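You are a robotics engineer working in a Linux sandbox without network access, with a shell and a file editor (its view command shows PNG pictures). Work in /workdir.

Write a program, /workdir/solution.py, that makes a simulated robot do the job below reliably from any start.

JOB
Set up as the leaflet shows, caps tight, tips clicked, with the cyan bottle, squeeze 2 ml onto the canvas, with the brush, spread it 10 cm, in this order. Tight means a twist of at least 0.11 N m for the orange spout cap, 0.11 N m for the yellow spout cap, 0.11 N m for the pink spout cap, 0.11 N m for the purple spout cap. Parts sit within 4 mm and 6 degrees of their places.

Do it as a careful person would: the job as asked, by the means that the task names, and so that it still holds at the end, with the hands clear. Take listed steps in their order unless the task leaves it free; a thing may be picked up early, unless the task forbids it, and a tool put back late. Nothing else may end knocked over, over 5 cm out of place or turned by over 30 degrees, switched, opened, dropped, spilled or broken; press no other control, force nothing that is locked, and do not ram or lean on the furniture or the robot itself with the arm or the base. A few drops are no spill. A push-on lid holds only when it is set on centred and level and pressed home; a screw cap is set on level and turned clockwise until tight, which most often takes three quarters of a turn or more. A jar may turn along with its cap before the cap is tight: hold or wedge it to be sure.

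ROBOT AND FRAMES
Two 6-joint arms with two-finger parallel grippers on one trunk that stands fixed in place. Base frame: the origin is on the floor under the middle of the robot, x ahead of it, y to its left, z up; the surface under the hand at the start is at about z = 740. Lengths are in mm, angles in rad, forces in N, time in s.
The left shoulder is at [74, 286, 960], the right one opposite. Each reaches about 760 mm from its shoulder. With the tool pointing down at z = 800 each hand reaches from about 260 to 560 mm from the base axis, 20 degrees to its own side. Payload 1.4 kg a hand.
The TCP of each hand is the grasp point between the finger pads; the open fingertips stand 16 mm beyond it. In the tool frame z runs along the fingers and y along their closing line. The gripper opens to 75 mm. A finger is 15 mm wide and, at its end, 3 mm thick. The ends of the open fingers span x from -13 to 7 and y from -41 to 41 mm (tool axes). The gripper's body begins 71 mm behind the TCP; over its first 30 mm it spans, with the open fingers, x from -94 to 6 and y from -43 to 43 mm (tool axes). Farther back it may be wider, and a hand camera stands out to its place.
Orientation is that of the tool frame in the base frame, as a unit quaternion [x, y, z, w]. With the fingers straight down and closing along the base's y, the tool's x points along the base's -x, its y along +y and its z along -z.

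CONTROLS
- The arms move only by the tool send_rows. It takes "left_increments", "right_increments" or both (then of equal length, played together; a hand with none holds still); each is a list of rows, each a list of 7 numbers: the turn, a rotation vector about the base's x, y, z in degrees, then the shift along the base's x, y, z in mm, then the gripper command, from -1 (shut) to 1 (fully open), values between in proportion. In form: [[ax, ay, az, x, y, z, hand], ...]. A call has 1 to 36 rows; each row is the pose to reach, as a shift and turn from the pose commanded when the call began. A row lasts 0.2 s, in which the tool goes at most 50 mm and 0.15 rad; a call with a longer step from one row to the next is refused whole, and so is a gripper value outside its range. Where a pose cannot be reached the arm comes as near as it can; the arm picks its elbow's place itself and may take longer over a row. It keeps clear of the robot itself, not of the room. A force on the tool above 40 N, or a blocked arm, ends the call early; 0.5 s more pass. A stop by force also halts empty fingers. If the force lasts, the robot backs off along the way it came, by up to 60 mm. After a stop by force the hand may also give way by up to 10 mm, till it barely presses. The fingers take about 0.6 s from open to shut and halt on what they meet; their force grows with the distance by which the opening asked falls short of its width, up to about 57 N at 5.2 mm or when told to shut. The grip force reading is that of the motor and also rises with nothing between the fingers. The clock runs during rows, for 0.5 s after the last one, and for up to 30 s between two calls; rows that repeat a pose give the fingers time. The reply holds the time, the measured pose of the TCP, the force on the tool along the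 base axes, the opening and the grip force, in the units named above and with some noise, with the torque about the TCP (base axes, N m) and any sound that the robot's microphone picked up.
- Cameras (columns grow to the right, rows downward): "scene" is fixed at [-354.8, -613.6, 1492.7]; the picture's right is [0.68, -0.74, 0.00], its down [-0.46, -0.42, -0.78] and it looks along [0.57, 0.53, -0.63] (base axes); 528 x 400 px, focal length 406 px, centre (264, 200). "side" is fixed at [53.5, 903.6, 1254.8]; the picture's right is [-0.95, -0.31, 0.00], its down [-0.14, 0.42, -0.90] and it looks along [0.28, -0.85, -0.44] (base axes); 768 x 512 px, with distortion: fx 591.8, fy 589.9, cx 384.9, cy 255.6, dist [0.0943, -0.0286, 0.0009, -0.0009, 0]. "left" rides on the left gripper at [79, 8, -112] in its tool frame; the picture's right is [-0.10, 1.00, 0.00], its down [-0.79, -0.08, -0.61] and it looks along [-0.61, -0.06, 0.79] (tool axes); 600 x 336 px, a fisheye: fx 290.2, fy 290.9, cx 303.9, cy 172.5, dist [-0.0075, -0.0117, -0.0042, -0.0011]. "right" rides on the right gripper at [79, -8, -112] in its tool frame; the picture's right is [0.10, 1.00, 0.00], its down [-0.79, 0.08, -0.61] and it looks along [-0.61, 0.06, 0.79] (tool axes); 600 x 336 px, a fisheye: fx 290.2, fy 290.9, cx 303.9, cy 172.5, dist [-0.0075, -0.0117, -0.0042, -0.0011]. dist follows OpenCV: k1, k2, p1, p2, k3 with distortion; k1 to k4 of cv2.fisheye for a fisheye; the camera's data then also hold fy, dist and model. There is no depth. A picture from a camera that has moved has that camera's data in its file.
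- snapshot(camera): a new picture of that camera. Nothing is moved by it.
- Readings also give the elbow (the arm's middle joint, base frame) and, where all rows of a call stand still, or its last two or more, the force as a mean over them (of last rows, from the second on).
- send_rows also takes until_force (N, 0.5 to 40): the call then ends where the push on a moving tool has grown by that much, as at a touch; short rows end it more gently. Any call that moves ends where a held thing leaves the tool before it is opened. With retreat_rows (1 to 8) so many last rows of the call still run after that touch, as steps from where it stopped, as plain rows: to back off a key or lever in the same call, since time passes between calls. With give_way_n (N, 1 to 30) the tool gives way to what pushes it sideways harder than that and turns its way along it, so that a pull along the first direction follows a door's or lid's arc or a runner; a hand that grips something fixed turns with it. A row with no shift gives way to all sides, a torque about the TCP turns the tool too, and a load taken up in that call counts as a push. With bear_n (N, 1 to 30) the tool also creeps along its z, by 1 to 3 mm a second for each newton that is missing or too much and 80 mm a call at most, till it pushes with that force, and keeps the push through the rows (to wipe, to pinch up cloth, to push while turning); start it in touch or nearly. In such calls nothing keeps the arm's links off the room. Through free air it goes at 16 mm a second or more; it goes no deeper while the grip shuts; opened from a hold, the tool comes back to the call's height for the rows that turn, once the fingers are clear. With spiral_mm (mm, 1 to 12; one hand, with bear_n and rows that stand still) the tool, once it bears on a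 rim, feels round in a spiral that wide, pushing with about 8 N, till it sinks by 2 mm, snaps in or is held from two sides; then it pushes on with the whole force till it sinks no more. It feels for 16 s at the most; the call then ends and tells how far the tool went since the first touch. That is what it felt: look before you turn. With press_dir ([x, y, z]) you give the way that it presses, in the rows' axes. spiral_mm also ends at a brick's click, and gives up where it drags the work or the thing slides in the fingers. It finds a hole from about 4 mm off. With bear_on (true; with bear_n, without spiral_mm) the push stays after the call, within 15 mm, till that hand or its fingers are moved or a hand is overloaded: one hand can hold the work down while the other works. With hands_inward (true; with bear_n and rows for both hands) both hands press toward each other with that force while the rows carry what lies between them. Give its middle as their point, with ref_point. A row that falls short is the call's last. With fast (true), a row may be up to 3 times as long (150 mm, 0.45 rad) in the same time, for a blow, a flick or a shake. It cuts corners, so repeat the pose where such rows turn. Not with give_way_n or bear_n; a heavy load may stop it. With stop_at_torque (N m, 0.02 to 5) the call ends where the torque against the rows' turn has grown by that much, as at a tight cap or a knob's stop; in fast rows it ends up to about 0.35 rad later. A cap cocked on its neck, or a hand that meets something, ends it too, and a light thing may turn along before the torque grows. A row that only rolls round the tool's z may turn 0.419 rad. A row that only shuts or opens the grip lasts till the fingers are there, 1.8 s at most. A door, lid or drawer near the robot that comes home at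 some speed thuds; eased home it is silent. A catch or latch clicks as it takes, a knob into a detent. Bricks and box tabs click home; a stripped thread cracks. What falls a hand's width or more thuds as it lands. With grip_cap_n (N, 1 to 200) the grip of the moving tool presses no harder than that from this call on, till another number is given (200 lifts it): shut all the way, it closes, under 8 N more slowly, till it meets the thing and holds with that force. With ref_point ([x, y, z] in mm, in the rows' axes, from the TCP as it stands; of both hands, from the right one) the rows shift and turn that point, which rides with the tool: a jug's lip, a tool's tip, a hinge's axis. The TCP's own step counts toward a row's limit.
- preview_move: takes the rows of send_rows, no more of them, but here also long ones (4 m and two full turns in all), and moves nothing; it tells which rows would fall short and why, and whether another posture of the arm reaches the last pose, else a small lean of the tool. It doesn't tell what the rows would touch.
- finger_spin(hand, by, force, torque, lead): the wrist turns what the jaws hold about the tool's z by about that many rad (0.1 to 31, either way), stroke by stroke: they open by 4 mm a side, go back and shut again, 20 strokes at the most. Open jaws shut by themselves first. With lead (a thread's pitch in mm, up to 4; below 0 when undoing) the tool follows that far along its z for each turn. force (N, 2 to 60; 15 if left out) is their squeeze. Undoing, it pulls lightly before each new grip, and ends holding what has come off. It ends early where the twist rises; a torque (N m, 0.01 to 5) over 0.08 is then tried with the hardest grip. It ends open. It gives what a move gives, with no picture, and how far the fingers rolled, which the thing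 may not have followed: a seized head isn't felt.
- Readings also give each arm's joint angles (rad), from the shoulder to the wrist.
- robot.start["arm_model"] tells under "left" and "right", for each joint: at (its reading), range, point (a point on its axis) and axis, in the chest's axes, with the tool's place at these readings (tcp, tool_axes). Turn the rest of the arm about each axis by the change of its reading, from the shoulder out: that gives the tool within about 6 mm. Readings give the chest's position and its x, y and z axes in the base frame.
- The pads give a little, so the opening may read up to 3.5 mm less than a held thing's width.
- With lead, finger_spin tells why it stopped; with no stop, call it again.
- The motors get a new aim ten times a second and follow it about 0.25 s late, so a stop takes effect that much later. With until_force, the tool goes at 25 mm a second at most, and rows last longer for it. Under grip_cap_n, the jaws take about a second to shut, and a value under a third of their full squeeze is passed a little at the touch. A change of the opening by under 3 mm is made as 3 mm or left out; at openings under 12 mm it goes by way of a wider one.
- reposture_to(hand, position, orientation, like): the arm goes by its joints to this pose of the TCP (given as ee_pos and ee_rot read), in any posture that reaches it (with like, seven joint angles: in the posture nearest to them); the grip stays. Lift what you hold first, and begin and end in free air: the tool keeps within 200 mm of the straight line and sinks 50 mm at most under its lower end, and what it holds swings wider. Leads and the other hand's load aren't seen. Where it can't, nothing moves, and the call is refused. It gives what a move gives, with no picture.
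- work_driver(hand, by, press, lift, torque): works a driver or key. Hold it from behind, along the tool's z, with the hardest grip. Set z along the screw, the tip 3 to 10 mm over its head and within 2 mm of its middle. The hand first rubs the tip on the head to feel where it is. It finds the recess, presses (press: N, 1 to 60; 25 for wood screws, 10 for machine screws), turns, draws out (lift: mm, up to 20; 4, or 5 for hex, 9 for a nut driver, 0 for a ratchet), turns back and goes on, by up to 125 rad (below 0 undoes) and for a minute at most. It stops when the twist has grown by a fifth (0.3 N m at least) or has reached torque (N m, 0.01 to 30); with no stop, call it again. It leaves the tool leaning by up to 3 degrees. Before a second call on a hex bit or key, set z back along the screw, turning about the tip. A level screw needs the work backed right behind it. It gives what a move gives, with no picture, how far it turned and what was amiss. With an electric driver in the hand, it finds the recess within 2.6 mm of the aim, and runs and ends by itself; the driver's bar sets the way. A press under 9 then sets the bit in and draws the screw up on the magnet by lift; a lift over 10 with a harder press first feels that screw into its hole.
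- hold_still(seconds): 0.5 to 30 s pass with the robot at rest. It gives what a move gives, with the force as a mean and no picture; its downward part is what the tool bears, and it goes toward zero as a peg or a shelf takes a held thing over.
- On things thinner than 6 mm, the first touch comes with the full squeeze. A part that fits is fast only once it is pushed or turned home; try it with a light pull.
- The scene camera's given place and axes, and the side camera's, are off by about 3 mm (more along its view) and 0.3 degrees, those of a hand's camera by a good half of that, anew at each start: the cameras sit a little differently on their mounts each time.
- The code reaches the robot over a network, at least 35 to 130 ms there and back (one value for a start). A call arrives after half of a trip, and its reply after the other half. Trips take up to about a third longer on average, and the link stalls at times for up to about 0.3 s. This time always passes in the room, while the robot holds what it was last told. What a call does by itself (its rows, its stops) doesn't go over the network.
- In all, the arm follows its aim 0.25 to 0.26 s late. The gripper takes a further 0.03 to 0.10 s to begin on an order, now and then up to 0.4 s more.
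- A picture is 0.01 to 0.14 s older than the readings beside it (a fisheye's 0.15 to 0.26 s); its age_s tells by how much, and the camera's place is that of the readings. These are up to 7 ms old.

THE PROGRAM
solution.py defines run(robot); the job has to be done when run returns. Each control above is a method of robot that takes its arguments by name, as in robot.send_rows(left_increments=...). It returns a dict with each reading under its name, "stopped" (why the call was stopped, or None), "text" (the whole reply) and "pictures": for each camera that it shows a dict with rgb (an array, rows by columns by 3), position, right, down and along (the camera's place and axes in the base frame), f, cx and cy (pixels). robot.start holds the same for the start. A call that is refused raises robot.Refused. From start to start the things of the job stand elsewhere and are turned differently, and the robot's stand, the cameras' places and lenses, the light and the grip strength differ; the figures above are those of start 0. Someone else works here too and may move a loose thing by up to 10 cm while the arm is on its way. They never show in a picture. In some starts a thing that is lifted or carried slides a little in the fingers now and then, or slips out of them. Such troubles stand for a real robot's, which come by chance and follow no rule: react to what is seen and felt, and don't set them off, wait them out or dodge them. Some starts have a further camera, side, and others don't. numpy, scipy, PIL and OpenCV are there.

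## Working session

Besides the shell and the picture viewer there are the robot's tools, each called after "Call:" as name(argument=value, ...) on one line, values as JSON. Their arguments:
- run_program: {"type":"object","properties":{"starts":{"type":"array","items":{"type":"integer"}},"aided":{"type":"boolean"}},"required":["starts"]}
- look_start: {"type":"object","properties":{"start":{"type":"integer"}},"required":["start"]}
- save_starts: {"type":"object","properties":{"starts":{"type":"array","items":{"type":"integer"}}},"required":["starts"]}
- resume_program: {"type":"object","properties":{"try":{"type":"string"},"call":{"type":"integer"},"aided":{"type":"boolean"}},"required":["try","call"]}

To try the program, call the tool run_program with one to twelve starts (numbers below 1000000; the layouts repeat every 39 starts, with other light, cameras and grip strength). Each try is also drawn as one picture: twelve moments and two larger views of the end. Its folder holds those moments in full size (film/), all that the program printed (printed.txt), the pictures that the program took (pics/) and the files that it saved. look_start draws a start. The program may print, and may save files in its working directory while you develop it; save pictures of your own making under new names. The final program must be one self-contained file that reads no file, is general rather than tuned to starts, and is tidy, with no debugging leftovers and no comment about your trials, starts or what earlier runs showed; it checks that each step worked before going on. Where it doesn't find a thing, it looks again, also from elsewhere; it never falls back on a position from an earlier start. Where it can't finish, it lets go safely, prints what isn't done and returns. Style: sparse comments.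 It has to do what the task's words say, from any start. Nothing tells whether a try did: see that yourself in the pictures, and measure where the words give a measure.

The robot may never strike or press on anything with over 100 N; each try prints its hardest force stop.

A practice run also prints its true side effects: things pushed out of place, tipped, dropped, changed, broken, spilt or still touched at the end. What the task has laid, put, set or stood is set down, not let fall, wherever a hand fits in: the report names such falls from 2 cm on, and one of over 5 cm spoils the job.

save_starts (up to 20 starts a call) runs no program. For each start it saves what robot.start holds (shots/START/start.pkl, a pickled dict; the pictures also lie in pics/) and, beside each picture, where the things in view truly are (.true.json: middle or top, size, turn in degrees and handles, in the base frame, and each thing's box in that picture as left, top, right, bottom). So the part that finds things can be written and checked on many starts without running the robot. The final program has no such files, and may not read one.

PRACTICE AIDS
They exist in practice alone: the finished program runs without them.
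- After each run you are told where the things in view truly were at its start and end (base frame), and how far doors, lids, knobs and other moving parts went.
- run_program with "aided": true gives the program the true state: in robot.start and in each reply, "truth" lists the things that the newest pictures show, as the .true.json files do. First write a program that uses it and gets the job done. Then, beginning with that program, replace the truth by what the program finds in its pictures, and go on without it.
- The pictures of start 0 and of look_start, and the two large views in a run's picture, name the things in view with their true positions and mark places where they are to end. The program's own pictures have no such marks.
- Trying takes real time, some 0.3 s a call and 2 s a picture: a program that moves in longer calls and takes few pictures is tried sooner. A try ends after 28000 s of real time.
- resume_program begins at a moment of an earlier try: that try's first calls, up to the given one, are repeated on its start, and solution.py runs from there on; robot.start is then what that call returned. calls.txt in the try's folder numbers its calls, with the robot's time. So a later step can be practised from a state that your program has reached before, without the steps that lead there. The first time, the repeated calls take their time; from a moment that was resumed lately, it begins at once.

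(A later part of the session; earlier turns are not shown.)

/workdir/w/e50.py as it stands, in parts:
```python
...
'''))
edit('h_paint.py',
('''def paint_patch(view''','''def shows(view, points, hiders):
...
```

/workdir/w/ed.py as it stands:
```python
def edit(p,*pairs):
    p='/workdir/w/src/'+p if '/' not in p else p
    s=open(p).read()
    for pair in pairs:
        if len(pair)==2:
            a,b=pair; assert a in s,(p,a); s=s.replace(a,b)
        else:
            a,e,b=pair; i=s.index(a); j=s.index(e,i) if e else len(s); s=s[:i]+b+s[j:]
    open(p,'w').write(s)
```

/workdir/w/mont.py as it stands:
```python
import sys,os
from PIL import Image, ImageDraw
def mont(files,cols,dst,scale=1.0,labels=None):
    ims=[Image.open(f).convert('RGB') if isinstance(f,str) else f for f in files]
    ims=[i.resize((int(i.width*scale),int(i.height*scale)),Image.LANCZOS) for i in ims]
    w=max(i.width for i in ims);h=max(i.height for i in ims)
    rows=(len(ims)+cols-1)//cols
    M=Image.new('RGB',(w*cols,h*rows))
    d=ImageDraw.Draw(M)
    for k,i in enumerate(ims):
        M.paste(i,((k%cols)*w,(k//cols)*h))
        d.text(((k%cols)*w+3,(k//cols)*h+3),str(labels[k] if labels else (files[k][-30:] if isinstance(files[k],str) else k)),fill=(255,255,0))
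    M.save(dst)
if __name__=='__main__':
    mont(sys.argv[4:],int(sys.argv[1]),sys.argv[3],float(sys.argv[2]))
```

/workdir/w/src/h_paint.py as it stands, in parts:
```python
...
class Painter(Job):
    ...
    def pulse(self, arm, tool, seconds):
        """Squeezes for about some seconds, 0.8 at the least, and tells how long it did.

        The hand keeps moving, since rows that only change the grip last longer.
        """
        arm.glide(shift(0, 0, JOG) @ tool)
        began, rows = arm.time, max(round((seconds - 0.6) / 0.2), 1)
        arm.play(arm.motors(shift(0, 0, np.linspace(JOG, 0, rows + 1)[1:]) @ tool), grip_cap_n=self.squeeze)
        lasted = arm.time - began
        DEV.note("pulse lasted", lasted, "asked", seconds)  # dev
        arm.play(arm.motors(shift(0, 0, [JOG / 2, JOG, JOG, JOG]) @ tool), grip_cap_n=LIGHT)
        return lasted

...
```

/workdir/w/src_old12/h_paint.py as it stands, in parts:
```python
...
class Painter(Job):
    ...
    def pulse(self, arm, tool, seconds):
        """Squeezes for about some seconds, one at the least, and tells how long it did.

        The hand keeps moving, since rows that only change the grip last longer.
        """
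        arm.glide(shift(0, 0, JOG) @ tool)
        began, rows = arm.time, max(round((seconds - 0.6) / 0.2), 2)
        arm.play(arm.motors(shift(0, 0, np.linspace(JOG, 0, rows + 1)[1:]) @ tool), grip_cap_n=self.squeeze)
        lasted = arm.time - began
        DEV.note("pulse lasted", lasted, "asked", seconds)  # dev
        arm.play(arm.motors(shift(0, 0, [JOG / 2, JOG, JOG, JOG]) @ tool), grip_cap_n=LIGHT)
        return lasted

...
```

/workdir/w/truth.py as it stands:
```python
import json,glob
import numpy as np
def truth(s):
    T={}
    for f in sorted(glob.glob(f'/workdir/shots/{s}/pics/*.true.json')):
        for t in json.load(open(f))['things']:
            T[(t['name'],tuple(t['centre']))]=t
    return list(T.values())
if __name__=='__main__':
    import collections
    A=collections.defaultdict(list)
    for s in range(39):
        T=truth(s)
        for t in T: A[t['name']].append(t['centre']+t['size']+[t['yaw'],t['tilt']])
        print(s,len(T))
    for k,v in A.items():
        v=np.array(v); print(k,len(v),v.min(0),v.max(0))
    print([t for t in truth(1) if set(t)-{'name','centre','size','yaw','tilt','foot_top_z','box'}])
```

```bash
cd /workdir/runs; for s in 66 73; do grep -hE "DOSETEST|TROUBLE|PLACED|STEP (canvas|squee)" 041_start$s/log.txt | cut -c1-150; echo; done; grep -n "STEP squeez" 041_start66/log.txt; wc -l 041_start66/log.txt
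```

```text
[53 t130 c63] PLACED riser 0.76 175.00 [ 0.92 -0.38  0.27] 0.62 
[72 t171 c66] PLACED riser 0.75 187.00 [-0.01  0.29  0.07] 0.56 
[92 t216 c69] PLACED riser 0.74 183.00 [0.13 0.59 0.82] 0.81 
[124 t285 c75] PLACED riser 0.78 183.00 [-0.99  0.62  0.22] 0.92 
[124 t285 c75] STEP canvas
[155 t345 c80] PLACED canvas [-1.88 -3.23  0.    0.    0.    1.46]  [366.31  97.43]
[182 t400 c84] PLACED canvas [0.73 3.25 0.   0.   0.   0.41]  [366.27  97.47]
[203 t445 c87] PLACED canvas [0.82 0.95 0.   0.   0.   0.55]  [366.2   97.48]
[203 t445 c87] STEP squeezing the paint
[221 t495 c90] DOSETEST asked 0.80 lasted 0.80 volume 0.91 strength 54.60
[227 t503 c90] DOSETEST asked 0.80 lasted 1.30 volume 2.31 strength 54.60
[233 t511 c90] DOSETEST asked 0.80 lasted 0.80 volume 2.60 strength 54.60
[242 t529 c91] DOSETEST asked 1.00 lasted 1.00 volume 1.13 strength 54.60
[248 t537 c91] DOSETEST asked 0.80 lasted 0.80 volume 1.66 strength 54.60
[254 t545 c91] DOSETEST asked 1.00 lasted 1.00 volume 2.27 strength 54.60
[263 t570 c94] DOSETEST asked 1.80 lasted 1.80 volume 2.04 strength 54.60
[269 t578 c94] DOSETEST asked 0.80 lasted 1.30 volume 3.24 strength 54.60
[279 t611 c96] DOSETEST asked 0.80 lasted 1.30 volume 1.41 strength 54.60
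[285 t618 c96] DOSETEST asked 1.00 lasted 1.00 volume 2.31 strength 54.60
[291 t626 c96] DOSETEST asked 0.80 lasted 1.30 volume 3.40 strength 54.60

[53 t132 c50] PLACED riser 0.77 162.00 [-0.13  0.98  0.23] 0.81 
[72 t174 c53] PLACED riser 0.74 187.00 [0.5  0.07 0.18] 1.14 
[92 t218 c56] PLACED riser 0.73 169.00 [ 0.9  -0.37  0.98] 0.79 
[111 t255 c60] PLACED riser 0.77 168.00 [0.63 0.6  0.26] 0.34 
[111 t255 c60] STEP canvas
[133 t303 c63] PLACED canvas [-2.41 -2.94  0.    0.    0.    1.84]  [467.12  46.16]
[153 t340 c66] PLACED canvas [0.87 1.24 0.   0.   0.   0.35]  [467.09  46.41]
[153 t340 c66] STEP squeezing the paint
[169 t378 c68] DOSETEST asked 0.80 lasted 1.20 volume 3.23 strength 60.30
[175 t385 c68] DOSETEST asked 0.80 lasted 0.80 volume 4.02 strength 60.30
[181 t392 c69] DOSETEST asked 0.80 lasted 1.30 volume 5.65 strength 60.30
[191 t420 c70] DOSETEST asked 1.00 lasted 0.90 volume 1.66 strength 60.30
[197 t428 c70] DOSETEST asked 0.80 lasted 1.30 volume 3.29 strength 60.30
[203 t435 c70] DOSETEST asked 1.00 lasted 1.00 volume 5.10 strength 60.30
[212 t458 c71] DOSETEST asked 1.80 lasted 1.80 volume 2.48 strength 60.30
[218 t466 c72] DOSETEST asked 0.80 lasted 0.80 volume 3.05 strength 60.30
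[228 t493 c73] DOSETEST asked 0.80 lasted 1.30 volume 2.01 strength 60.30
[234 t500 c73] DOSETEST asked 1.00 lasted 1.00 volume 3.75 strength 60.30
[240 t507 c73] DOSETEST asked 0.80 lasted 1.30 volume 5.71 strength 60.30

555:[203 t445 c87] STEP squeezing the paint
717 041_start66/log.txt
```

View /workdir/runs/041_start66/film.png

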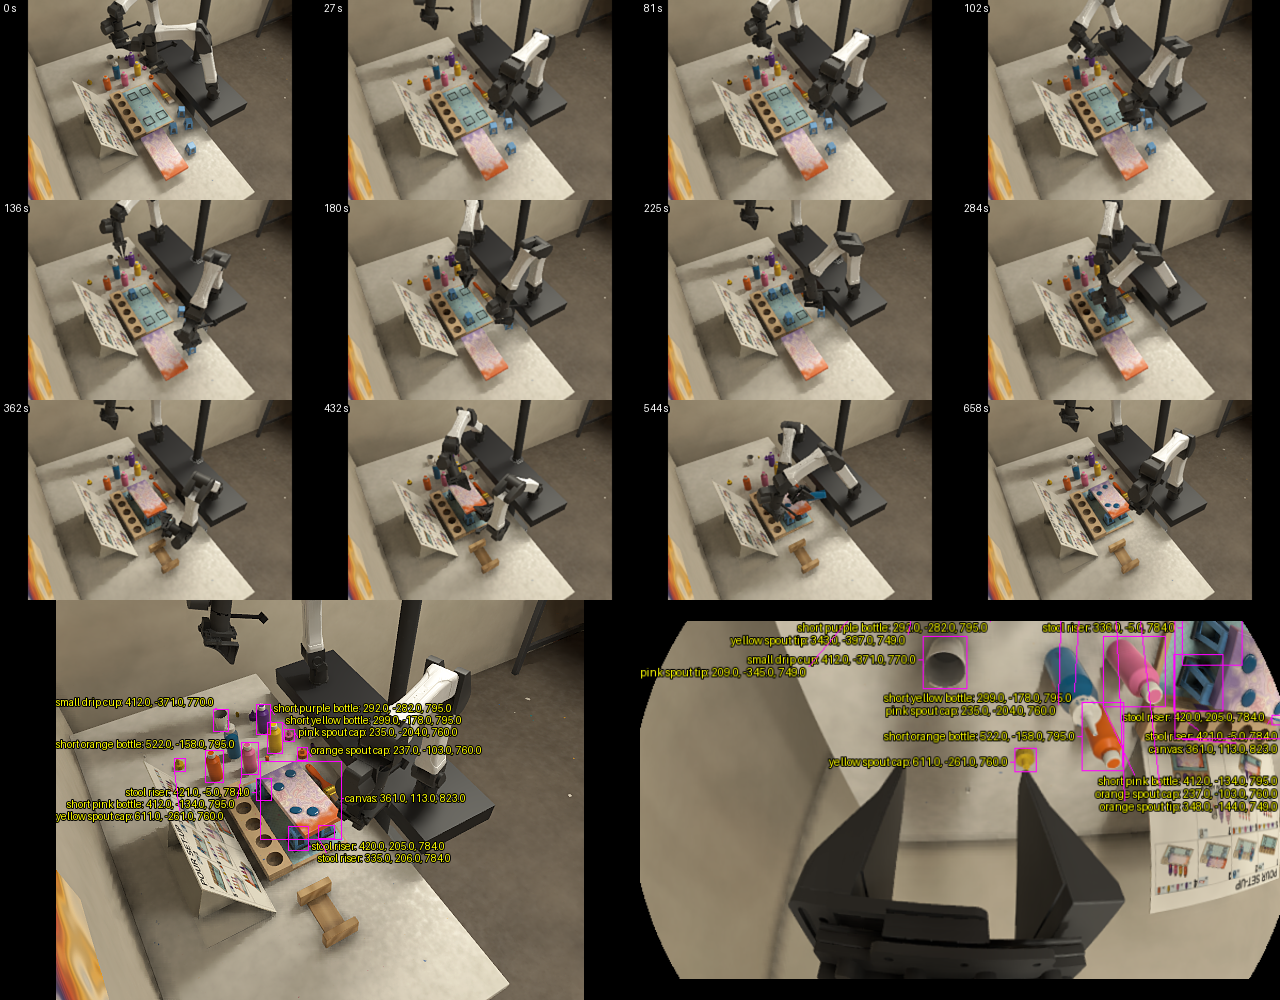

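```bash
cd /workdir/w; python - <<'EOF'
from ed import edit
edit('h_paint.py',
 ('max(round((seconds - 0.6) / 0.2), 1)','max(round((seconds - 0.6) / 0.2), 2)'),
 ('for about some seconds, 0.8 at the least, and tells','for about some seconds, one at the least, and tells'))
EOF
sed -n 555,717p ../runs/041_start66/log.txt | grep -vE "gauge|pulse lasted" | cut -c1-150
```

```text
[203 t445 c87] STEP squeezing the paint
[203 t445 c87] painting 1 3.54 1.44 left 0.00 84.00 22.00 22.00
[203 t445 c88] painting -1 2.35 1.38 left 16.00 -120.00 22.00 6.00
[204 t454 c88]   sent r lag [ -4.   4.   9. -11.   4.  -0.] miss [-1.5 -0.7 -2.5] gap 58.50 gf 0.10 F [0.3, 0.8, 1.7] T [-0.03, 0.05, 0.02]  
[205 t454 c88] view 86 right - tray [366.2   97.48   0.11]
[205 t454 c88] refit cyan bottle 0.99 66.00 [-1.08  0.68  0.12 -0.   -0.01  0.  ] [0.89 0.98]
[206 t459 c89]   sent r lag [-0. -2.  1. -3. -2.  5.] miss [ 0.3 -0.2  0.5] gap 58.50 gf 0.10 F [0.6, -0.1, -0.4] T [0.0, -0.02, 0.04]  
[206 t459 c89] settle [ 0.29 -0.19  0.51  1.07 -0.61 -4.46]
[207 t461 c89]   sent r lag [ 0.  1. -1.  1.  2. -3.] miss [ 0.2  0.4 -0. ] gap 58.50 gf 0.00 F [-0.9, -1.0, -0.1] T [-0.01, 0.01, 0.02]  
[207 t461 c89] at grasp [0.18 0.38 0.  ]  [ 417.76 -222.21  740.26]
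[208 t463 c89]   sent r lag [ 2.  0.  0. -1. -1. -1.] miss [-0.   0.5 -0.2] gap 44.50 gf 15.50 F [-1.38, 0.25, 0.12] T [0.01, -0.01, 0.05] {'grip_cap_
[209 t465 c89]   sent r lag [  1. -16.  -9. -13.  13.  -1.] miss [3.2 1.6 5.7] gap 44.50 gf 15.60 F [0.2, 0.2, -2.8] T [-0.03, -0.04, -0.03]  
[210 t465 c89] view 87 right - tray [366.2   97.48   0.11]
[210 t465 c89]   slid? cyan bottle 2.00 0.92 0.00 
[210 t465 c89] measured cyan bottle (np.float64(1.0), np.float64(46.0)) [ 412.58 -223.28  767.17] lean 1.05 
[211 t466 c89]   sent r lag [  0. -13.  -8. -16.  13.  -2.] miss [3.3 1.3 5. ] gap 44.90 gf 5.50 F [-0.06, 0.33, -2.87] T [-0.02, -0.04, -0.01] {'grip
[212 t471 c89]   sent r lag [  2.   1. -11.   2.  25.  10.] miss [-79.6 171.8 -25.8] gap 44.90 gf 5.80 F [-2.7, -0.8, -1.3] T [0.01, -0.01, 0.02]  
[213 t476 c89]   sent r lag [  3.  -6.   6. -10.  35.  14.] miss [-0.9  1.5  1.5] gap 44.90 gf 6.30 F [-1.2, -0.8, -0.9] T [-0.02, -0.03, -0.01]  
[213 t476 c90]    viewpoints left False 400 85 [11.92 11.99 12.16] [-0.52 -0.81 -0.25] 259.43
[214 t483 c90]   sent l lag [-5. -9.  1. -8.  3.  1.] miss [110.7 -94.6  23.4] gap 35.70 gf 0.10 F [1.3, 0.3, -0.3] T [-0.03, 0.08, 0.03]  
[215 t489 c90]   sent l lag [-1.  8. -0.  2. -1.  6.] miss [-0.9  0.4 -3. ] gap 9.20 gf 0.10 F [0.8, 0.4, 1.7] T [-0.01, -0.01, 0.0]  
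[215 t489 c90] aside [0. 0. 0.] 1.25 39.55 [39.55]
[216 t490 c90]   sent r lag [ 2. -9. -2. 11. 34.  1.] miss [-1.1  0.9  4.8] gap 44.90 gf 5.80 F [1.3, 0.5, -2.2] T [-0.05, -0.03, 0.05]  
[217 t491 c90]   sent r lag [ 2. -6. -5.  4. 33.  4.] miss [0.1 1.4 3.8] gap 44.50 gf 10.50 F [-2.3, 0.1, -1.5] T [0.02, -0.03, -0.01] {'grip_cap_n': 
[218 t492 c90]   sent r lag [  3. -11.  -5.   8.  31.  -0.] miss [-0.6  1.4  5.3] gap 44.90 gf 6.00 F [3.58, 0.58, -2.86] T [0.0, -0.02, 0.0] {'grip_c
[219 t494 c90]   sent r lag [  3. -14.  -4.   1.  33.  -4.] miss [-1.8  0.8  6.5] gap 44.90 gf 5.60 F [4.7, 0.4, -3.6] T [-0.03, 0.02, -0.03]  
[220 t495 c90]   sent r lag [  4. -17.  -2.  -1.  31.  -2.] miss [-2.   0.8  6.7] gap 44.90 gf 5.40 F [2.5, 0.6, -2.1] T [0.01, 0.01, -0.01]  
[221 t495 c90] view 88 left - tray [366.2   97.48   0.11]
[221 t495 c90] blob diameter 17.26 20.54
[221 t495 c90] DOSETEST asked 0.80 lasted 0.80 volume 0.91 strength 54.60
[222 t498 c90]   sent r lag [-2. -3. -8. 11. 21. -4.] miss [ 1.  -0.3  1.1] gap 44.90 gf 5.30 F [-2.7, 0.3, -1.2] T [0.04, -0.01, -0.04]  
[223 t499 c90]   sent r lag [-2. -3. -0. -5. 22.  8.] miss [ 1.   0.2 -0.4] gap 44.50 gf 10.30 F [-1.9, 0.2, -1.8] T [0.01, 0.01, -0.04] {'grip_cap_n'
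[224 t500 c90]   sent r lag [-2. -8. -6. 13. 24. -4.] miss [ 0.7 -0.2  3.4] gap 44.90 gf 5.90 F [-0.28, 0.39, -2.62] T [0.02, 0.0, -0.01] {'grip_cap_n
[225 t502 c90]   sent r lag [  3. -14.  -7.   8.  30.  -7.] miss [-1.4  0.5  6.5] gap 44.90 gf 5.10 F [-4.5, -1.0, -0.6] T [0.07, 0.04, -0.04]  
[226 t503 c90]   sent r lag [  4. -11.  -9.   4.  28.  -1.] miss [-1.3  1.4  5.4] gap 44.90 gf 5.70 F [0.7, 0.3, -1.9] T [-0.03, 0.0, 0.01]  
[227 t503 c90] view 89 left - tray [366.2   97.48   0.11]
[227 t503 c90] blob diameter 27.46 29.83
[227 t503 c90] DOSETEST asked 0.80 lasted 1.30 volume 2.31 strength 54.60
[228 t506 c90]   sent r lag [-2. -1. -7.  8. 21.  1.] miss [ 1.1 -0.2 -0.1] gap 44.90 gf 5.60 F [-1.8, 0.4, -0.6] T [0.01, -0.01, 0.0]  
[229 t507 c90]   sent r lag [-4. -5.  4. -6. 21.  6.] miss [ 1.1 -0.9 -0.8] gap 44.50 gf 10.20 F [5.3, 0.5, -2.6] T [-0.02, 0.03, 0.0] {'grip_cap_n': 
[230 t508 c90]   sent r lag [ -1. -10.  -8.  16.  21.  -6.] miss [0.4 0.  4.3] gap 44.90 gf 5.70 F [-0.28, 0.27, -2.53] T [0.04, 0.02, -0.04] {'grip_c
[231 t510 c90]   sent r lag [  3. -15.  -2.   1.  27.  -6.] miss [-1.9  0.4  5.4] gap 44.90 gf 5.60 F [1.8, 0.2, -2.2] T [-0.01, 0.02, 0.0]  
[232 t511 c90]   sent r lag [  3. -15.  -3.   2.  27.  -5.] miss [-1.6  0.4  5.7] gap 44.90 gf 5.60 F [3.4, 1.3, -1.8] T [-0.03, 0.02, 0.01]  
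[233 t511 c90] view 90 left - tray [366.2   97.48   0.11]
[233 t511 c90] blob diameter 29.12 33.20
[233 t511 c90] DOSETEST asked 0.80 lasted 0.80 volume 2.60 strength 54.60
[234 t516 c90]   sent l lag [ 4. -6. -8.  9.  2. -3.] miss [-3.6  0.6  4.8] gap 9.20 gf 0.10 F [1.5, -0.1, -0.8] T [-0.03, -0.05, -0.03]  
[235 t519 c91]   sent r lag [  3.  -1.   4. -19.  18.   4.] miss [-2.3  0.2 -4. ] gap 44.90 gf 5.70 F [0.4, 1.2, 0.6] T [-0.16, -0.08, -0.02]  
[235 t519 c91]    viewpoints left False 400 108 [9.62 9.84 9.91] [-0.2  -0.77 -0.6 ] 254.08
[236 t523 c91]   sent l lag [-3.  7. -5.  1. -4.  3.] miss [-0.9 -0.9 -0.7] gap 9.20 gf 0.00 F [-1.4, 0.6, -0.9] T [-0.02, -0.02, 0.01]  
[236 t523 c91] aside [0. 0. 0.] 1.29 33.35 [33.35]
[237 t524 c91]   sent r lag [ 1. -6.  1. -9. 17.  3.] miss [-1.4 -0.2 -0.9] gap 44.90 gf 5.30 F [-1.5, -1.2, -1.1] T [0.0, 0.0, -0.01]  
[238 t525 c91]   sent r lag [  1.   0.   2. -19.  17.   3.] miss [-1.  -0.1 -3.8] gap 44.50 gf 11.20 F [-1.5, -0.5, -0.1] T [-0.17, -0.09, -0.04] {'gr
[239 t526 c91]   sent r lag [  1.  -7.   2. -13.  18.   7.] miss [-0.9 -0.3 -0.6] gap 44.90 gf 5.90 F [-1.27, -0.5, -0.47] T [-0.06, -0.03, 0.0] {'gri
[240 t528 c91]   sent r lag [  4. -22.   7. -32.  18.  15.] miss [-1.9  1.1  7.3] gap 44.90 gf 6.10 F [2.5, 2.2, -2.6] T [-0.01, 0.0, 0.03]  
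[241 t529 c91]   sent r lag [  1. -19.   4. -27.  22.   9.] miss [-1.2  0.3  6.7] gap 44.90 gf 5.70 F [2.9, 1.9, -1.9] T [-0.06, 0.05, 0.03]  
[242 t529 c91] tray 0 0.85 1.24 [-0.41 -0.05 -0.19 -0.01  0.07  0.05]
[242 t529 c91] view 91 left placed tray [366.24  97.5    0.11]
[242 t529 c91] blob diameter 19.24 19.96
[242 t529 c91] DOSETEST asked 1.00 lasted 1.00 volume 1.13 strength 54.60
[243 t532 c91]   sent r lag [ -1.  -1.  -7. -10.  23.   7.] miss [ 0.   0.  -0.4] gap 44.90 gf 5.70 F [4.1, 3.7, -1.7] T [0.01, 0.0, 0.07]  
[244 t532 c91]   sent r lag [ -3.   8. -13.  -3.  19.   1.] miss [ 1.7 -0.5 -3.9] gap 44.50 gf 10.90 F [-3.6, -2.7, -0.1] T [-0.12, -0.02, -0.04] {'gr
[245 t534 c91]   sent r lag [-2. -2. -7. -2. 17.  2.] miss [ 0.9 -0.6 -1.1] gap 44.90 gf 6.30 F [-1.37, -0.33, -1.4] T [0.01, 0.01, 0.0] {'grip_cap_n'
[246 t536 c91]   sent r lag [  4. -23.   6. -25.  12.  10.] miss [-1.7  1.1  6.6] gap 44.90 gf 5.50 F [1.6, 1.3, -1.7] T [-0.01, 0.04, 0.02]  
[247 t537 c91]   sent r lag [  4. -18.  -5. -11.  13.   1.] miss [-1.7  1.5  6.4] gap 44.90 gf 5.90 F [0.7, 2.1, -1.4] T [-0.02, -0.01, 0.02]  
[248 t537 c91] tray 0 0.83 0.76 [-0.25 -0.17 -0.18 -0.01  0.05  0.02]
[248 t537 c91] view 92 left placed tray [366.27  97.51   0.11]
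[248 t537 c91] blob diameter 23.26 26.99
[248 t537 c91] DOSETEST asked 0.80 lasted 0.80 volume 1.66 strength 54.60
[249 t539 c91]   sent r lag [ -2.  -1. -14.   9.  22.  -6.] miss [ 0.1 -0.7 -0. ] gap 44.90 gf 6.10 F [-6.0, -3.4, -0.5] T [-0.02, -0.09, -0.1]  
[250 t540 c91]   sent r lag [-3.  7. -8. -7. 22.  4.] miss [ 0.9 -0.9 -4.4] gap 44.50 gf 9.90 F [2.4, 2.0, -0.8] T [-0.08, 0.0, -0.07] {'grip_cap_n': 
[251 t542 c91]   sent r lag [ -2.  -7.   3. -18.  17.  10.] miss [ 0.8 -0.7 -0.6] gap 44.90 gf 6.10 F [-2.7, -0.99, -1.28] T [0.06, -0.07, -0.03] {'gr
[252 t544 c91]   sent r lag [  5. -22.   6. -31.  16.  14.] miss [-2.3  1.5  7.3] gap 44.90 gf 5.60 F [1.5, 0.8, -2.7] T [-0.04, 0.02, 0.02]  
[253 t545 c91]   sent r lag [  3. -17.  -2. -19.  19.   4.] miss [-1.6  1.   6.3] gap 44.90 gf 5.30 F [2.0, 1.7, -2.4] T [0.03, 0.01, 0.01]  
[254 t545 c91] tray 0 0.83 0.52 [-0.19 -0.15 -0.17 -0.01  0.04  0.01]
[254 t545 c91] view 93 left placed tray [366.29  97.52   0.11]
[254 t545 c91] blob diameter 27.20 32.94
[254 t545 c91] DOSETEST asked 1.00 lasted 1.00 volume 2.27 strength 54.60
[255 t553 c93]   sent r lag [ 1. -8. -0.  1.  0. -1.] miss [178.8 -15.5   8.3] gap 44.90 gf 5.80 F [-0.4, -1.9, -2.4] T [0.09, 0.02, -0.06]  
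[256 t560 c93]   sent r lag [ -2.   0. -10.  10. -27.   1.] miss [ 1.  -0.3  0.7] gap 44.90 gf 5.50 F [1.2, 7.7, -1.9] T [-0.04, 0.07, 0.0]  
[256 t560 c93]    viewpoints left False 400 62 [11.3  11.55 11.66] [-0.53 -0.64 -0.55] 303.51
[257 t562 c93]   sent l lag [ -4.  14. -20.  11.  -3.   2.] miss [-0.6 -1.7 -0.6] gap 9.20 gf 0.10 F [-1.3, 0.0, -0.3] T [0.0, -0.01, 0.0]  
[257 t562 c93] aside [0. 0. 0.] 1.23 32.03 [32.03]
[258 t563 c93]   sent r lag [ -1.  -3. -19.  24. -27.  12.] miss [ 0.8 -0.   4.5] gap 44.90 gf 5.60 F [2.0, 10.6, -3.4] T [-0.03, 0.03, 0.0]  
[259 t565 c93]   sent r lag [ -1.  -4.  -4.   1. -25.   1.] miss [ 0.7 -0.2  0.6] gap 44.50 gf 10.20 F [-0.5, -1.4, -1.5] T [-0.02, -0.01, 0.04] {'gri
[260 t566 c93]   sent r lag [ -1.  -9.  -4.   3. -27.  -6.] miss [1.  0.1 3.4] gap 44.90 gf 5.30 F [0.11, 1.15, -1.99] T [0.0, 0.01, 0.01] {'grip_cap_
[261 t568 c93]   sent r lag [ -1. -22.   7. -13. -25.  -7.] miss [ 0.  -0.6  5.9] gap 44.90 gf 5.30 F [0.7, 2.8, -1.2] T [-0.03, 0.01, -0.03]  
[262 t570 c93]   sent r lag [ -1. -22.   8. -12. -25.  -7.] miss [ 0.  -0.7  5.9] gap 44.90 gf 5.90 F [1.6, 2.8, -1.5] T [0.01, 0.0, -0.04]  
[263 t570 c94] tray 0 0.81 1.21 [-0.28  0.32 -0.22  0.04  0.06  0.02]
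[263 t570 c94] view 94 left placed tray [366.28  97.51   0.11]
[263 t570 c94] blob diameter 25.81 27.36
[263 t570 c94] DOSETEST asked 1.80 lasted 1.80 volume 2.04 strength 54.60
[264 t572 c94]   sent r lag [  3.   3. -16.  15. -24.   8.] miss [-0.5  1.9  0.4] gap 44.90 gf 5.50 F [-1.9, -10.4, -0.1] T [0.0, -0.03, 0.01]  
[265 t573 c94]   sent r lag [  4.  -3.  -9.   7. -24.   4.] miss [-0.6  1.9  1.3] gap 44.50 gf 10.60 F [-0.2, -1.7, -0.5] T [0.01, 0.01, -0.02] {'grip
[266 t575 c94]   sent r lag [  3.  -9. -18.  21. -25.   9.] miss [-0.3  1.8  6.2] gap 44.90 gf 5.90 F [0.52, 1.45, -2.28] T [0.01, 0.02, -0.01] {'grip
[267 t577 c94]   sent r lag [ -0. -19.  -1.  -2. -24.   2.] miss [ 0.1 -0.2  6.6] gap 44.90 gf 5.00 F [2.1, 8.7, -2.5] T [-0.06, -0.01, -0.02]  
[268 t578 c94]   sent r lag [ -0.  -9. -13.   7. -25.   9.] miss [0.5 0.2 4.9] gap 44.90 gf 5.60 F [1.7, 7.6, -2.5] T [-0.04, 0.03, -0.02]  
[269 t578 c94] tray 0 0.82 0.59 [-0.17  0.13 -0.19  0.02  0.05 -0.01]
[269 t578 c94] view 95 left placed tray [366.27  97.51   0.12]
[269 t578 c94] blob diameter 32.53 33.99
[269 t578 c94] DOSETEST asked 0.80 lasted 1.30 volume 3.24 strength 54.60
[270 t582 c94]   sent l lag [-1. -6.  2.  6.  7. -4.] miss [-4.6 -0.7  2.1] gap 9.20 gf 0.10 F [2.3, 0.8, 1.2] T [0.0, -0.02, -0.01]  
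[271 t590 c95]   sent r lag [-4. -6. -9.  7.  9.  7.] miss [-42.5 188.6 -31.5] gap 44.90 gf 6.10 F [-6.1, -6.9, -4.8] T [0.06, -0.08, 0.06]  
[272 t596 c95]   sent r lag [  4.  -0.  -6. -10.  22.   8.] miss [-1.8  1.2 -1.5] gap 44.90 gf 5.90 F [-3.0, -1.9, -1.1] T [0.01, 0.02, 0.0]  
[272 t596 c95]    viewpoints left False 400 83 [10.18 10.32 10.55] [-0.21 -0.79 -0.58] 268.85
[273 t604 c95]   sent l lag [  1.   2.   5.   3.  -4. -10.] miss [-0.7 -0.3  1.5] gap 9.20 gf 0.10 F [-0.4, 0.5, 0.1] T [0.02, -0.01, -0.06]  
[273 t604 c96] aside [0. 0. 0.] 1.76 27.60 [27.6]
[274 t605 c96]   sent r lag [  3.  -9. -19.   5.  23.  -1.] miss [-1.3  1.4  6.2] gap 44.90 gf 6.00 F [-8.6, -6.3, -1.6] T [0.04, -0.13, -0.04]  
[275 t606 c96]   sent r lag [  4. -11.   8. -19.  22.   7.] miss [-2.5  0.6  0.5] gap 44.50 gf 10.80 F [-2.8, -1.9, -1.1] T [-0.01, -0.02, -0.06] {'gr
[276 t608 c96]   sent r lag [  4. -16.  -8.  -0.  23.   5.] miss [-1.9  1.2  7.1] gap 44.90 gf 5.60 F [-0.77, -0.86, -2.12] T [0.01, -0.01, 0.01] {'gr
[277 t610 c96]   sent r lag [  3. -20.  -3. -14.  19.   2.] miss [-1.8  0.8  7.8] gap 44.90 gf 5.90 F [-0.8, -2.1, -2.1] T [-0.01, 0.07, 0.04]  
[278 t611 c96]   sent r lag [  3. -19.  -3. -14.  19.   1.] miss [-1.8  0.7  7.5] gap 44.90 gf 5.60 F [2.1, 1.8, -1.5] T [-0.03, -0.02, 0.03]  
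[279 t611 c96] tray 0 0.68 6.75 [ 0.27 -0.42  0.56 -0.1  -0.06  0.03]
[279 t611 c96] view 96 left placed tray [366.24  97.56   0.12]
[279 t611 c96] blob diameter 21.47 22.90
[279 t611 c96] DOSETEST asked 0.80 lasted 1.30 volume 1.41 strength 54.60
[280 t613 c96]   sent r lag [ -3.   5. -23.  10.  29.  -4.] miss [ 1.4 -0.5  0.7] gap 44.90 gf 6.30 F [-4.8, -2.7, -0.7] T [-0.03, -0.03, -0.02]  
[281 t614 c96]   sent r lag [-2. -3. -5. -8. 28.  4.] miss [ 0.7 -0.5  0.7] gap 44.50 gf 10.10 F [-2.4, -2.2, -1.3] T [0.0, 0.0, 0.0] {'grip_cap_n': 1
[282 t615 c96]   sent r lag [-2. -7. -5. -5. 26.  4.] miss [ 0.7 -0.6  2.4] gap 44.90 gf 5.70 F [-0.7, -0.32, -2.03] T [0.01, -0.05, -0.01] {'grip_cap
[283 t617 c96]   sent r lag [  3. -26.   9. -23.  15.   7.] miss [-1.7  0.3  7.5] gap 44.90 gf 6.10 F [2.9, 2.4, -1.7] T [0.0, 0.08, -0.01]  
[284 t618 c96]   sent r lag [  3. -16.  -5. -18.  15.   8.] miss [-1.1  1.6  5.8] gap 44.90 gf 5.70 F [-8.1, -7.1, -0.4] T [0.01, -0.05, -0.02]  
[285 t618 c96] tray 0 0.69 3.11 [ 0.17 -0.28  0.36 -0.07 -0.04  0.02]
[285 t618 c96] view 97 left placed tray [366.23  97.59   0.12]
[285 t618 c96] blob diameter 27.46 28.67
[285 t618 c96] DOSETEST asked 1.00 lasted 1.00 volume 2.31 strength 54.60
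[286 t621 c96]   sent r lag [ -1. -15.  20. -30.  27.  20.] miss [ 0.2 -0.8  0.9] gap 44.90 gf 6.30 F [-5.4, -2.9, -1.1] T [0.0, -0.04, 0.0]  
[287 t622 c96]   sent r lag [ -0. -11.   7. -22.  26.   7.] miss [-0.1 -0.3  1.6] gap 44.50 gf 10.20 F [-2.9, -1.3, -0.1] T [0.04, 0.02, -0.04] {'grip
[288 t623 c96]   sent r lag [ -1. -10.  -2.  -7.  24.   1.] miss [-0.  -0.4  2.5] gap 44.90 gf 5.80 F [-5.53, -3.39, -1.54] T [-0.03, -0.01, -0.01] {'
[289 t625 c96]   sent r lag [  3. -20.  -0. -21.  20.   4.] miss [-1.6  0.8  7.6] gap 44.90 gf 5.50 F [-0.2, -0.4, -0.4] T [0.04, 0.02, 0.01]  
[290 t626 c96]   sent r lag [  4. -18.   9. -32.  18.  16.] miss [-2.2  1.1  4.2] gap 44.90 gf 5.50 F [4.4, 4.8, -3.1] T [0.01, 0.04, 0.05]  
[291 t626 c96] tray 0 0.72 1.89 [ 0.15 -0.19  0.27 -0.05 -0.03  0.02]
[291 t626 c96] view 98 left placed tray [366.22  97.61   0.12]
[291 t626 c96] blob diameter 33.30 35.33
[291 t626 c96] DOSETEST asked 0.80 lasted 1.30 volume 3.40 strength 54.60
[292 t634 c96]   sent l lag [-1. -5. -2.  2. -1.  8.] miss [-2.7 -0.5  3. ] gap 9.20 gf 0.00 F [5.1, 2.1, 3.6] T [-0.09, 0.1, -0.03]  
[293 t640 c97]   sent r lag [  1. -20.   5. -19.  13.   8.] miss [   6.8 -188.9 -136.4] gap 44.90 gf 5.50 F [-4.2, -0.2, -2.7] T [0.03, -0.05, 0.01]  
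[294 t645 c97]   sent r lag [  3.  -3.   0. -22.   2.  -3.] miss [ 0.3  0.6 -0.9] gap 44.90 gf 5.50 F [0.0, 0.1, -0.8] T [0.0, 0.05, -0.01]  
[295 t645 c97] view 99 right - tray [366.22  97.61   0.12]
[295 t645 c97]   slid? cyan bottle 2.00 0.92 0.00 
[295 t645 c97] measured cyan bottle (np.float64(1.0), np.float64(46.0)) [ 417.32 -219.58  765.73] lean 0.37 
[296 t649 c97]   sent r lag [  0.  -7.  -5. -16.   9.   3.] miss [1.7 0.7 2. ] gap 44.90 gf 5.80 F [-0.6, 0.0, -0.7] T [0.04, 0.02, 0.05]  
[296 t649 c97] settle [ 1.73  0.71  2.04  3.64 -7.61  1.44]
[297 t650 c97]   sent r lag [ 2. 11.  8. -3. -3.  0.] miss [-1.7  0.7 -3.2] gap 44.90 gf 5.70 F [-0.4, -0.3, 2.3] T [-0.01, 0.18, -0.03]  
[297 t650 c97] down [ 1.84 -0.7   0.45  0.01 -0.18 -0.23]
[298 t652 c97]   sent r lag [ 3. 11. 10. -5. -3.  1.] miss [-1.9  1.  -3.5] gap 56.80 gf 0.20 F [-0.02, -0.08, -0.56] T [0.01, 0.0, 0.0]  
[299 t654 c97]   sent r lag [-2. -5.  4.  0.  2. -0.] miss [-0.8 -0.2  0.6] gap 56.80 gf 0.00 F [2.0, -0.1, -0.6] T [0.0, 0.05, -0.02]  
[300 t658 c97]   sent r lag [ 0. -6. -0.  3. -9.  5.] miss [-1.3 -0.9  1.5] gap 56.80 gf 0.00 F [2.4, -0.3, 1.2] T [0.02, 0.03, 0.02]  
[300 t658 c97] SAVED end call 300
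```

```bash
cd /workdir/w; R=../runs/041_start66; python mont.py 2 1.0 a.png $R/v/088.jpg $R/v/093.jpg $R/v/095.jpg $R/v/096.jpg; ls $R/film
```

```text
00_0s.png
01_27s.png
02_81s.png
03_102s.png
04_136s.png
05_180s.png
06_225s.png
07_284s.png
08_362s.png
09_432s.png
10_544s.png
11_658s.png
```

View /workdir/w/a.png

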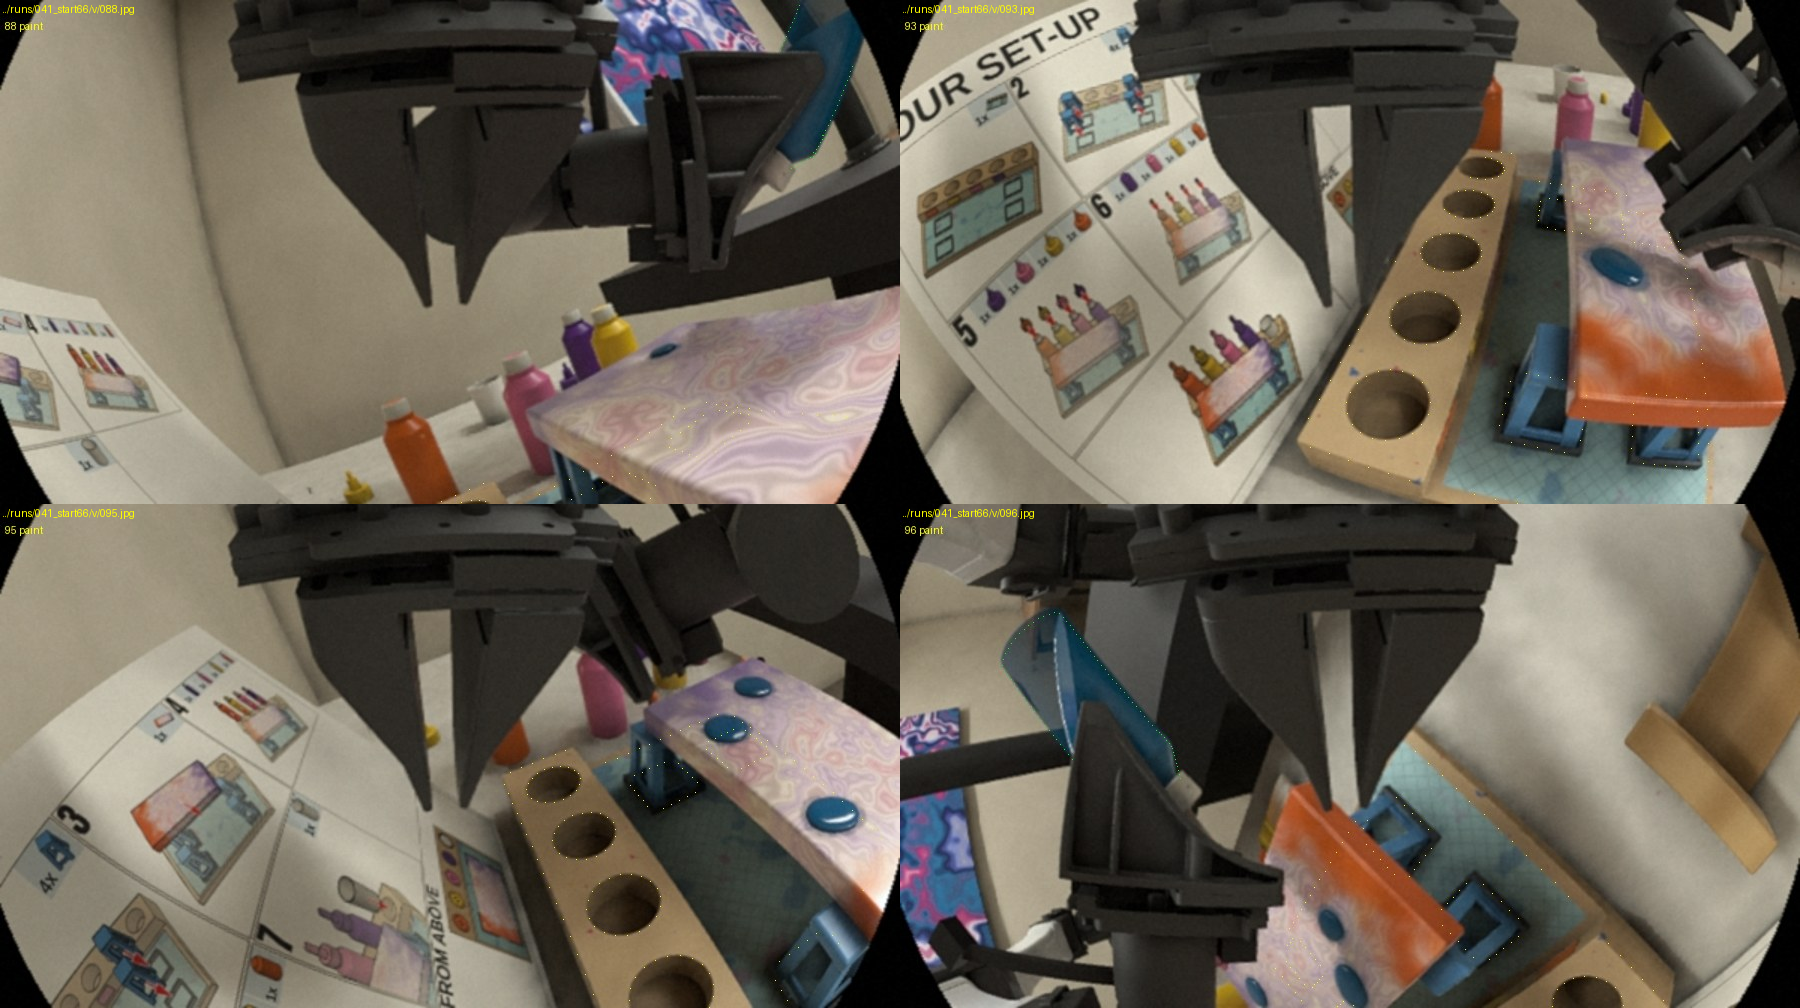

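```bash
cd /workdir/w; cat dev.py | head -70; sed -n 1,60p devhooks.py
```

```text
import sys,glob,pickle,json
sys.path.insert(0,'/workdir/w')
src=''.join(open(f).read() for f in sorted(glob.glob('/workdir/w/src/*.py')))+open('/workdir/w/devhooks.py').read()
open('/workdir/w/full.py','w').write(src)
from full import *
from truth import truth
from mont import mont
from PIL import Image, ImageDraw
np.set_printoptions(precision=2,suppress=True,linewidth=170)
def load(s): return pickle.load(open(f'/workdir/shots/{s}/start.pkl','rb'))
def true_tray(s):
    c=[t['centre'] for t in truth(s) if t['name']=='canvas'][0]; return shift(c[0]-81.6,c[1]-335.1,0.)
FOOT=FEET
def lock(cal,h,q,drift,p,gap,white,wide):
    pose,doubt=cal.expect(h,q,drift); v=View(p,pose,doubt); v.hand=h; v.gap=gap; tray=cal.tray()
    v.clear&=1-v.silhouette(finger_hulls(gap),4,MOUNTS[h])
    if h in white: v.white=white[h]
    st=None; big=np.sqrt(doubt.diagonal()[:3].max())>3 or np.sqrt(doubt.diagonal()[3:].max())>0.7*DEG
    if big: st=nudged(pose,search(lambda x:tray_match(v,tray,nudged(pose,x),v.clear*0),doubt,count=1200 if wide else 300))
    f=fit_camera(v,tray,st,reaches=(8,5,3,2) if big else (5,3,2)); v.share=0 if f is None else f[3]; v.step=np.zeros(6)
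    if v.share>0.5:
        v.step=difference(f[0],pose)*[1,1,1,57.3,57.3,57.3]
        v.pose=cal.learn(h,q,drift,*f[:3]); v.doubt=np.linalg.inv(np.linalg.inv(doubt)+f[1])
        if h not in white and v.balance(apply(cal.tray(),BARE_TABLE)): white[h]=v.white
    v.q=q; v.drift=drift
    return v
def old_views(run,s,verbose=False):
    D=pickle.load(open(f'/workdir/runs/{run}/data.pkl','rb'))
    cal=Calibration(); white={}
    for rnd in range(2):
        out=[]; prev={}; cal.covariance=np.diag(cal.SCALE**2) if rnd==0 else cal.covariance
        for i,p in enumerate(D['pics']):
            h=p['cam']
            if h not in FEET: continue
            L=D['log'][p['log']]; q=solve_joints(inverse(FEET[h])@View.stated_pose(p)@inverse(MOUNTS[h]))
            drift=np.clip((q-prev.get(h,q))/0.01,-1,1); prev[h]=q
            v=lock(cal,h,q,drift,p,L[h+'_finger_gap'],white,i==0); v.i=i; out.append(v)
            if verbose and rnd==0: print(i,h,'share %.2f'%v.share,v.step,cal.x[-3:]*[1,1,57.3])
    return out,cal
def true_things(s,T=None):
    out=[]
    for t in T or truth(s):
        n=t['name']; w=n.split()
        kind,paint={'stool':('riser','sky'),'canvas':('canvas','marble'),'small':('cup','hollow')}.get(w[0]) or (('bottle',w[1]) if w[0]=='short' else (w[2],w[0]))
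        th=Thing(n,kind,paint); c=t['centre']
        th.put(shift(c[0],c[1],t['foot_top_z'][0])@turn('z',(t['yaw']+(90 if kind=='canvas' else 0))*DEG)); out.append(th)
    return out
def kit():
    L=[Thing('canvas','canvas','marble'),Thing('brush','brush','orange')]+[Thing(f'riser {i}','riser','sky') for i in range(4)]
    L+=[Thing('cyan bottle','squeeze bottle','teal')]+[Thing(c+' bottle','bottle',c) for c in COLOURS]+[Thing('cup','cup','hollow')]
    return L+[Thing(c+' '+k,k,c) for k in('cap','tip') for c in COLOURS]
def draw(v,things,scale=1.5,others=None):
    im=Image.fromarray(v.rgb).resize((int(v.rgb.shape[1]*scale),int(v.rgb.shape[0]*scale)),Image.BICUBIC); d=ImageDraw.Draw(im)
    for t in things:
        if t.pose is None: continue
        for paint,pts,n,dep in outline(v,t,t.pose,[o for o in (others or things) if o.pose is not None]):
            for x,y in (v.project(apply(t.pose,pts))+0.5)*scale-0.5: d.point((x,y),fill=(0,255,0))
    return im.rotate(180) if v.fisheye else im
def survey_offline(V,T,verbose=True,s=None):
    tray=Thing('tray','tray'); tray.put(T); known=[tray]; K=kit(); TT=true_things(s) if s is not None else []
    def allowed(p):
        x,y,_=apply(inverse(T),p)[0]; return -200<x<330 and -680<y<600 and not(-87<x and abs(y)<175)
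    res=[]
    for t in K:
        t0=time.time(); r=find(t,V,790. if t.kind=='canvas' else TABLE,known,allowed)
        if r is None: res.append((t.name,0,None,None)); verbose and print(t.name,'NONE'); continue
        if r[0]>0.3: t.put(r[1]); t.doubt=r[2]; known.append(t)
        c=[u for u in TT if u.kind==t.kind and u.paint==t.paint]; e=None
        if c:
            P=true_tray(s)@inverse(T)@r[1]; u=min(c,key=lambda u:norm(u.pose[:2,3]-P[:2,3])); e=np.r_[P[:3,3]-u.pose[:3,3],wrap(heading(P)-heading(u.pose),np.pi/2)/DEG if t.kind in HEADINGS else 0]


import pickle, time, os
from PIL import Image, ImageDraw
np.set_printoptions(precision=2, suppress=True, linewidth=200)


class Dev:
    def __init__(self):
        self.log, self.n, self.calls, self.t, self.sends = None, 0, 0, 0, []
        self.quiet = False
    def note(self, *a):
        if self.log is None:
            self.log = open("log.txt", "w")
        print(f"[{self.calls} t{self.t:.0f} c{time.process_time():.0f}]", *[f"{x:.2f}" if isinstance(x, (float, np.floating)) else x for x in a], file=self.log, flush=True)
    def sent(self, arm, reply, options):
        self.t = reply["t"]
        s = arm.side
        self.note("  sent", s[0], "lag", ((arm.aim - arm.q) * 1000).round(), "miss", difference(arm.target, arm.pose)[:3].round(1), "gap", arm.gap, "gf", reply[s + "_grip_force"],
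                  "F", reply.get(s + "_mean force", reply[s + "_ft_force"]), "T", reply[s + "_wrist_torque"], options or "", reply["stopped"] or "")
        extra = [l for l in reply["text"].split("\n") if not l.startswith(("t:", "left_", "right_", "chest ", "left joints", "right joints")) and l.strip()]
        if extra and extra != [reply["stopped"]]:
            self.note("  TEXT", extra)
    def viewed(self, world, view):
        self.n += 1
        view.n, self.world = self.n, world
        self.note("view", self.n, view.arm.side, "placed" if view.placed else "-", "tray", world.calibration.x[-3:] * (1, 1, 57.3))
    def draw(self, world, view, tag="", things=None, scale=1.5):
        im = Image.fromarray(view.rgb).resize((int(view.rgb.shape[1] * scale), int(view.rgb.shape[0] * scale)), Image.BICUBIC)
        d = ImageDraw.Draw(im)
        for t in things or world.things:
            if t.local is None or norm(t.pose[:3, 3] - view.eye) > 700: continue
            for paint, pts, n, dep in outline(view, t, t.pose, world.standing() if things else ()):
                for x, y in (view.project(apply(t.pose, pts)) + 0.5) * scale - 0.5: d.point((x, y), fill=(255, 0, 0) if t.lost else (0, 255, 0))
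        P = apply(world.tray.pose, TRAY_POINTS)
        for x, y in (view.project(P)[view.sees(P)] + 0.5) * scale - 0.5: d.point((x, y), fill=(255, 255, 0))
        im = im.rotate(180) if view.fisheye else im
        ImageDraw.Draw(im).text((5, 20), f"{view.n} {tag}", fill=(255, 255, 0))
        os.makedirs("v", exist_ok=True); im.save(f"v/{view.n:03d}.jpg", quality=88)
    def surveyed(self, world, views):
        for v in views: self.draw(world, v, "survey")
        for t in world.things: self.note(t.name, None if t.lost else (t.pose[:3, 3], heading(t.pose) / DEG))
        for side in FEET: self.note(side, world.calibration.part(side) / Calibration.UNITS)
    def save(self, world, name):
        pickle.dump(dict(state=freeze(world), calls=self.calls, n=self.n), open(f"state_{name}.pkl", "wb"))
        self.note("SAVED", name, "call", self.calls)


def freeze(obj):
    import io
    class P(pickle.Pickler):
        def persistent_id(self, o):
            if isinstance(o, Counting): return "robot"
            if isinstance(o, type) and globals().get(o.__name__) is o and o.__module__ == __name__: return "class " + o.__name__
    b = io.BytesIO(); P(b).dump(obj); return b.getvalue()


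def thaw(path, robot=None):
    import io
    D = pickle.load(open(path, "rb"))
```

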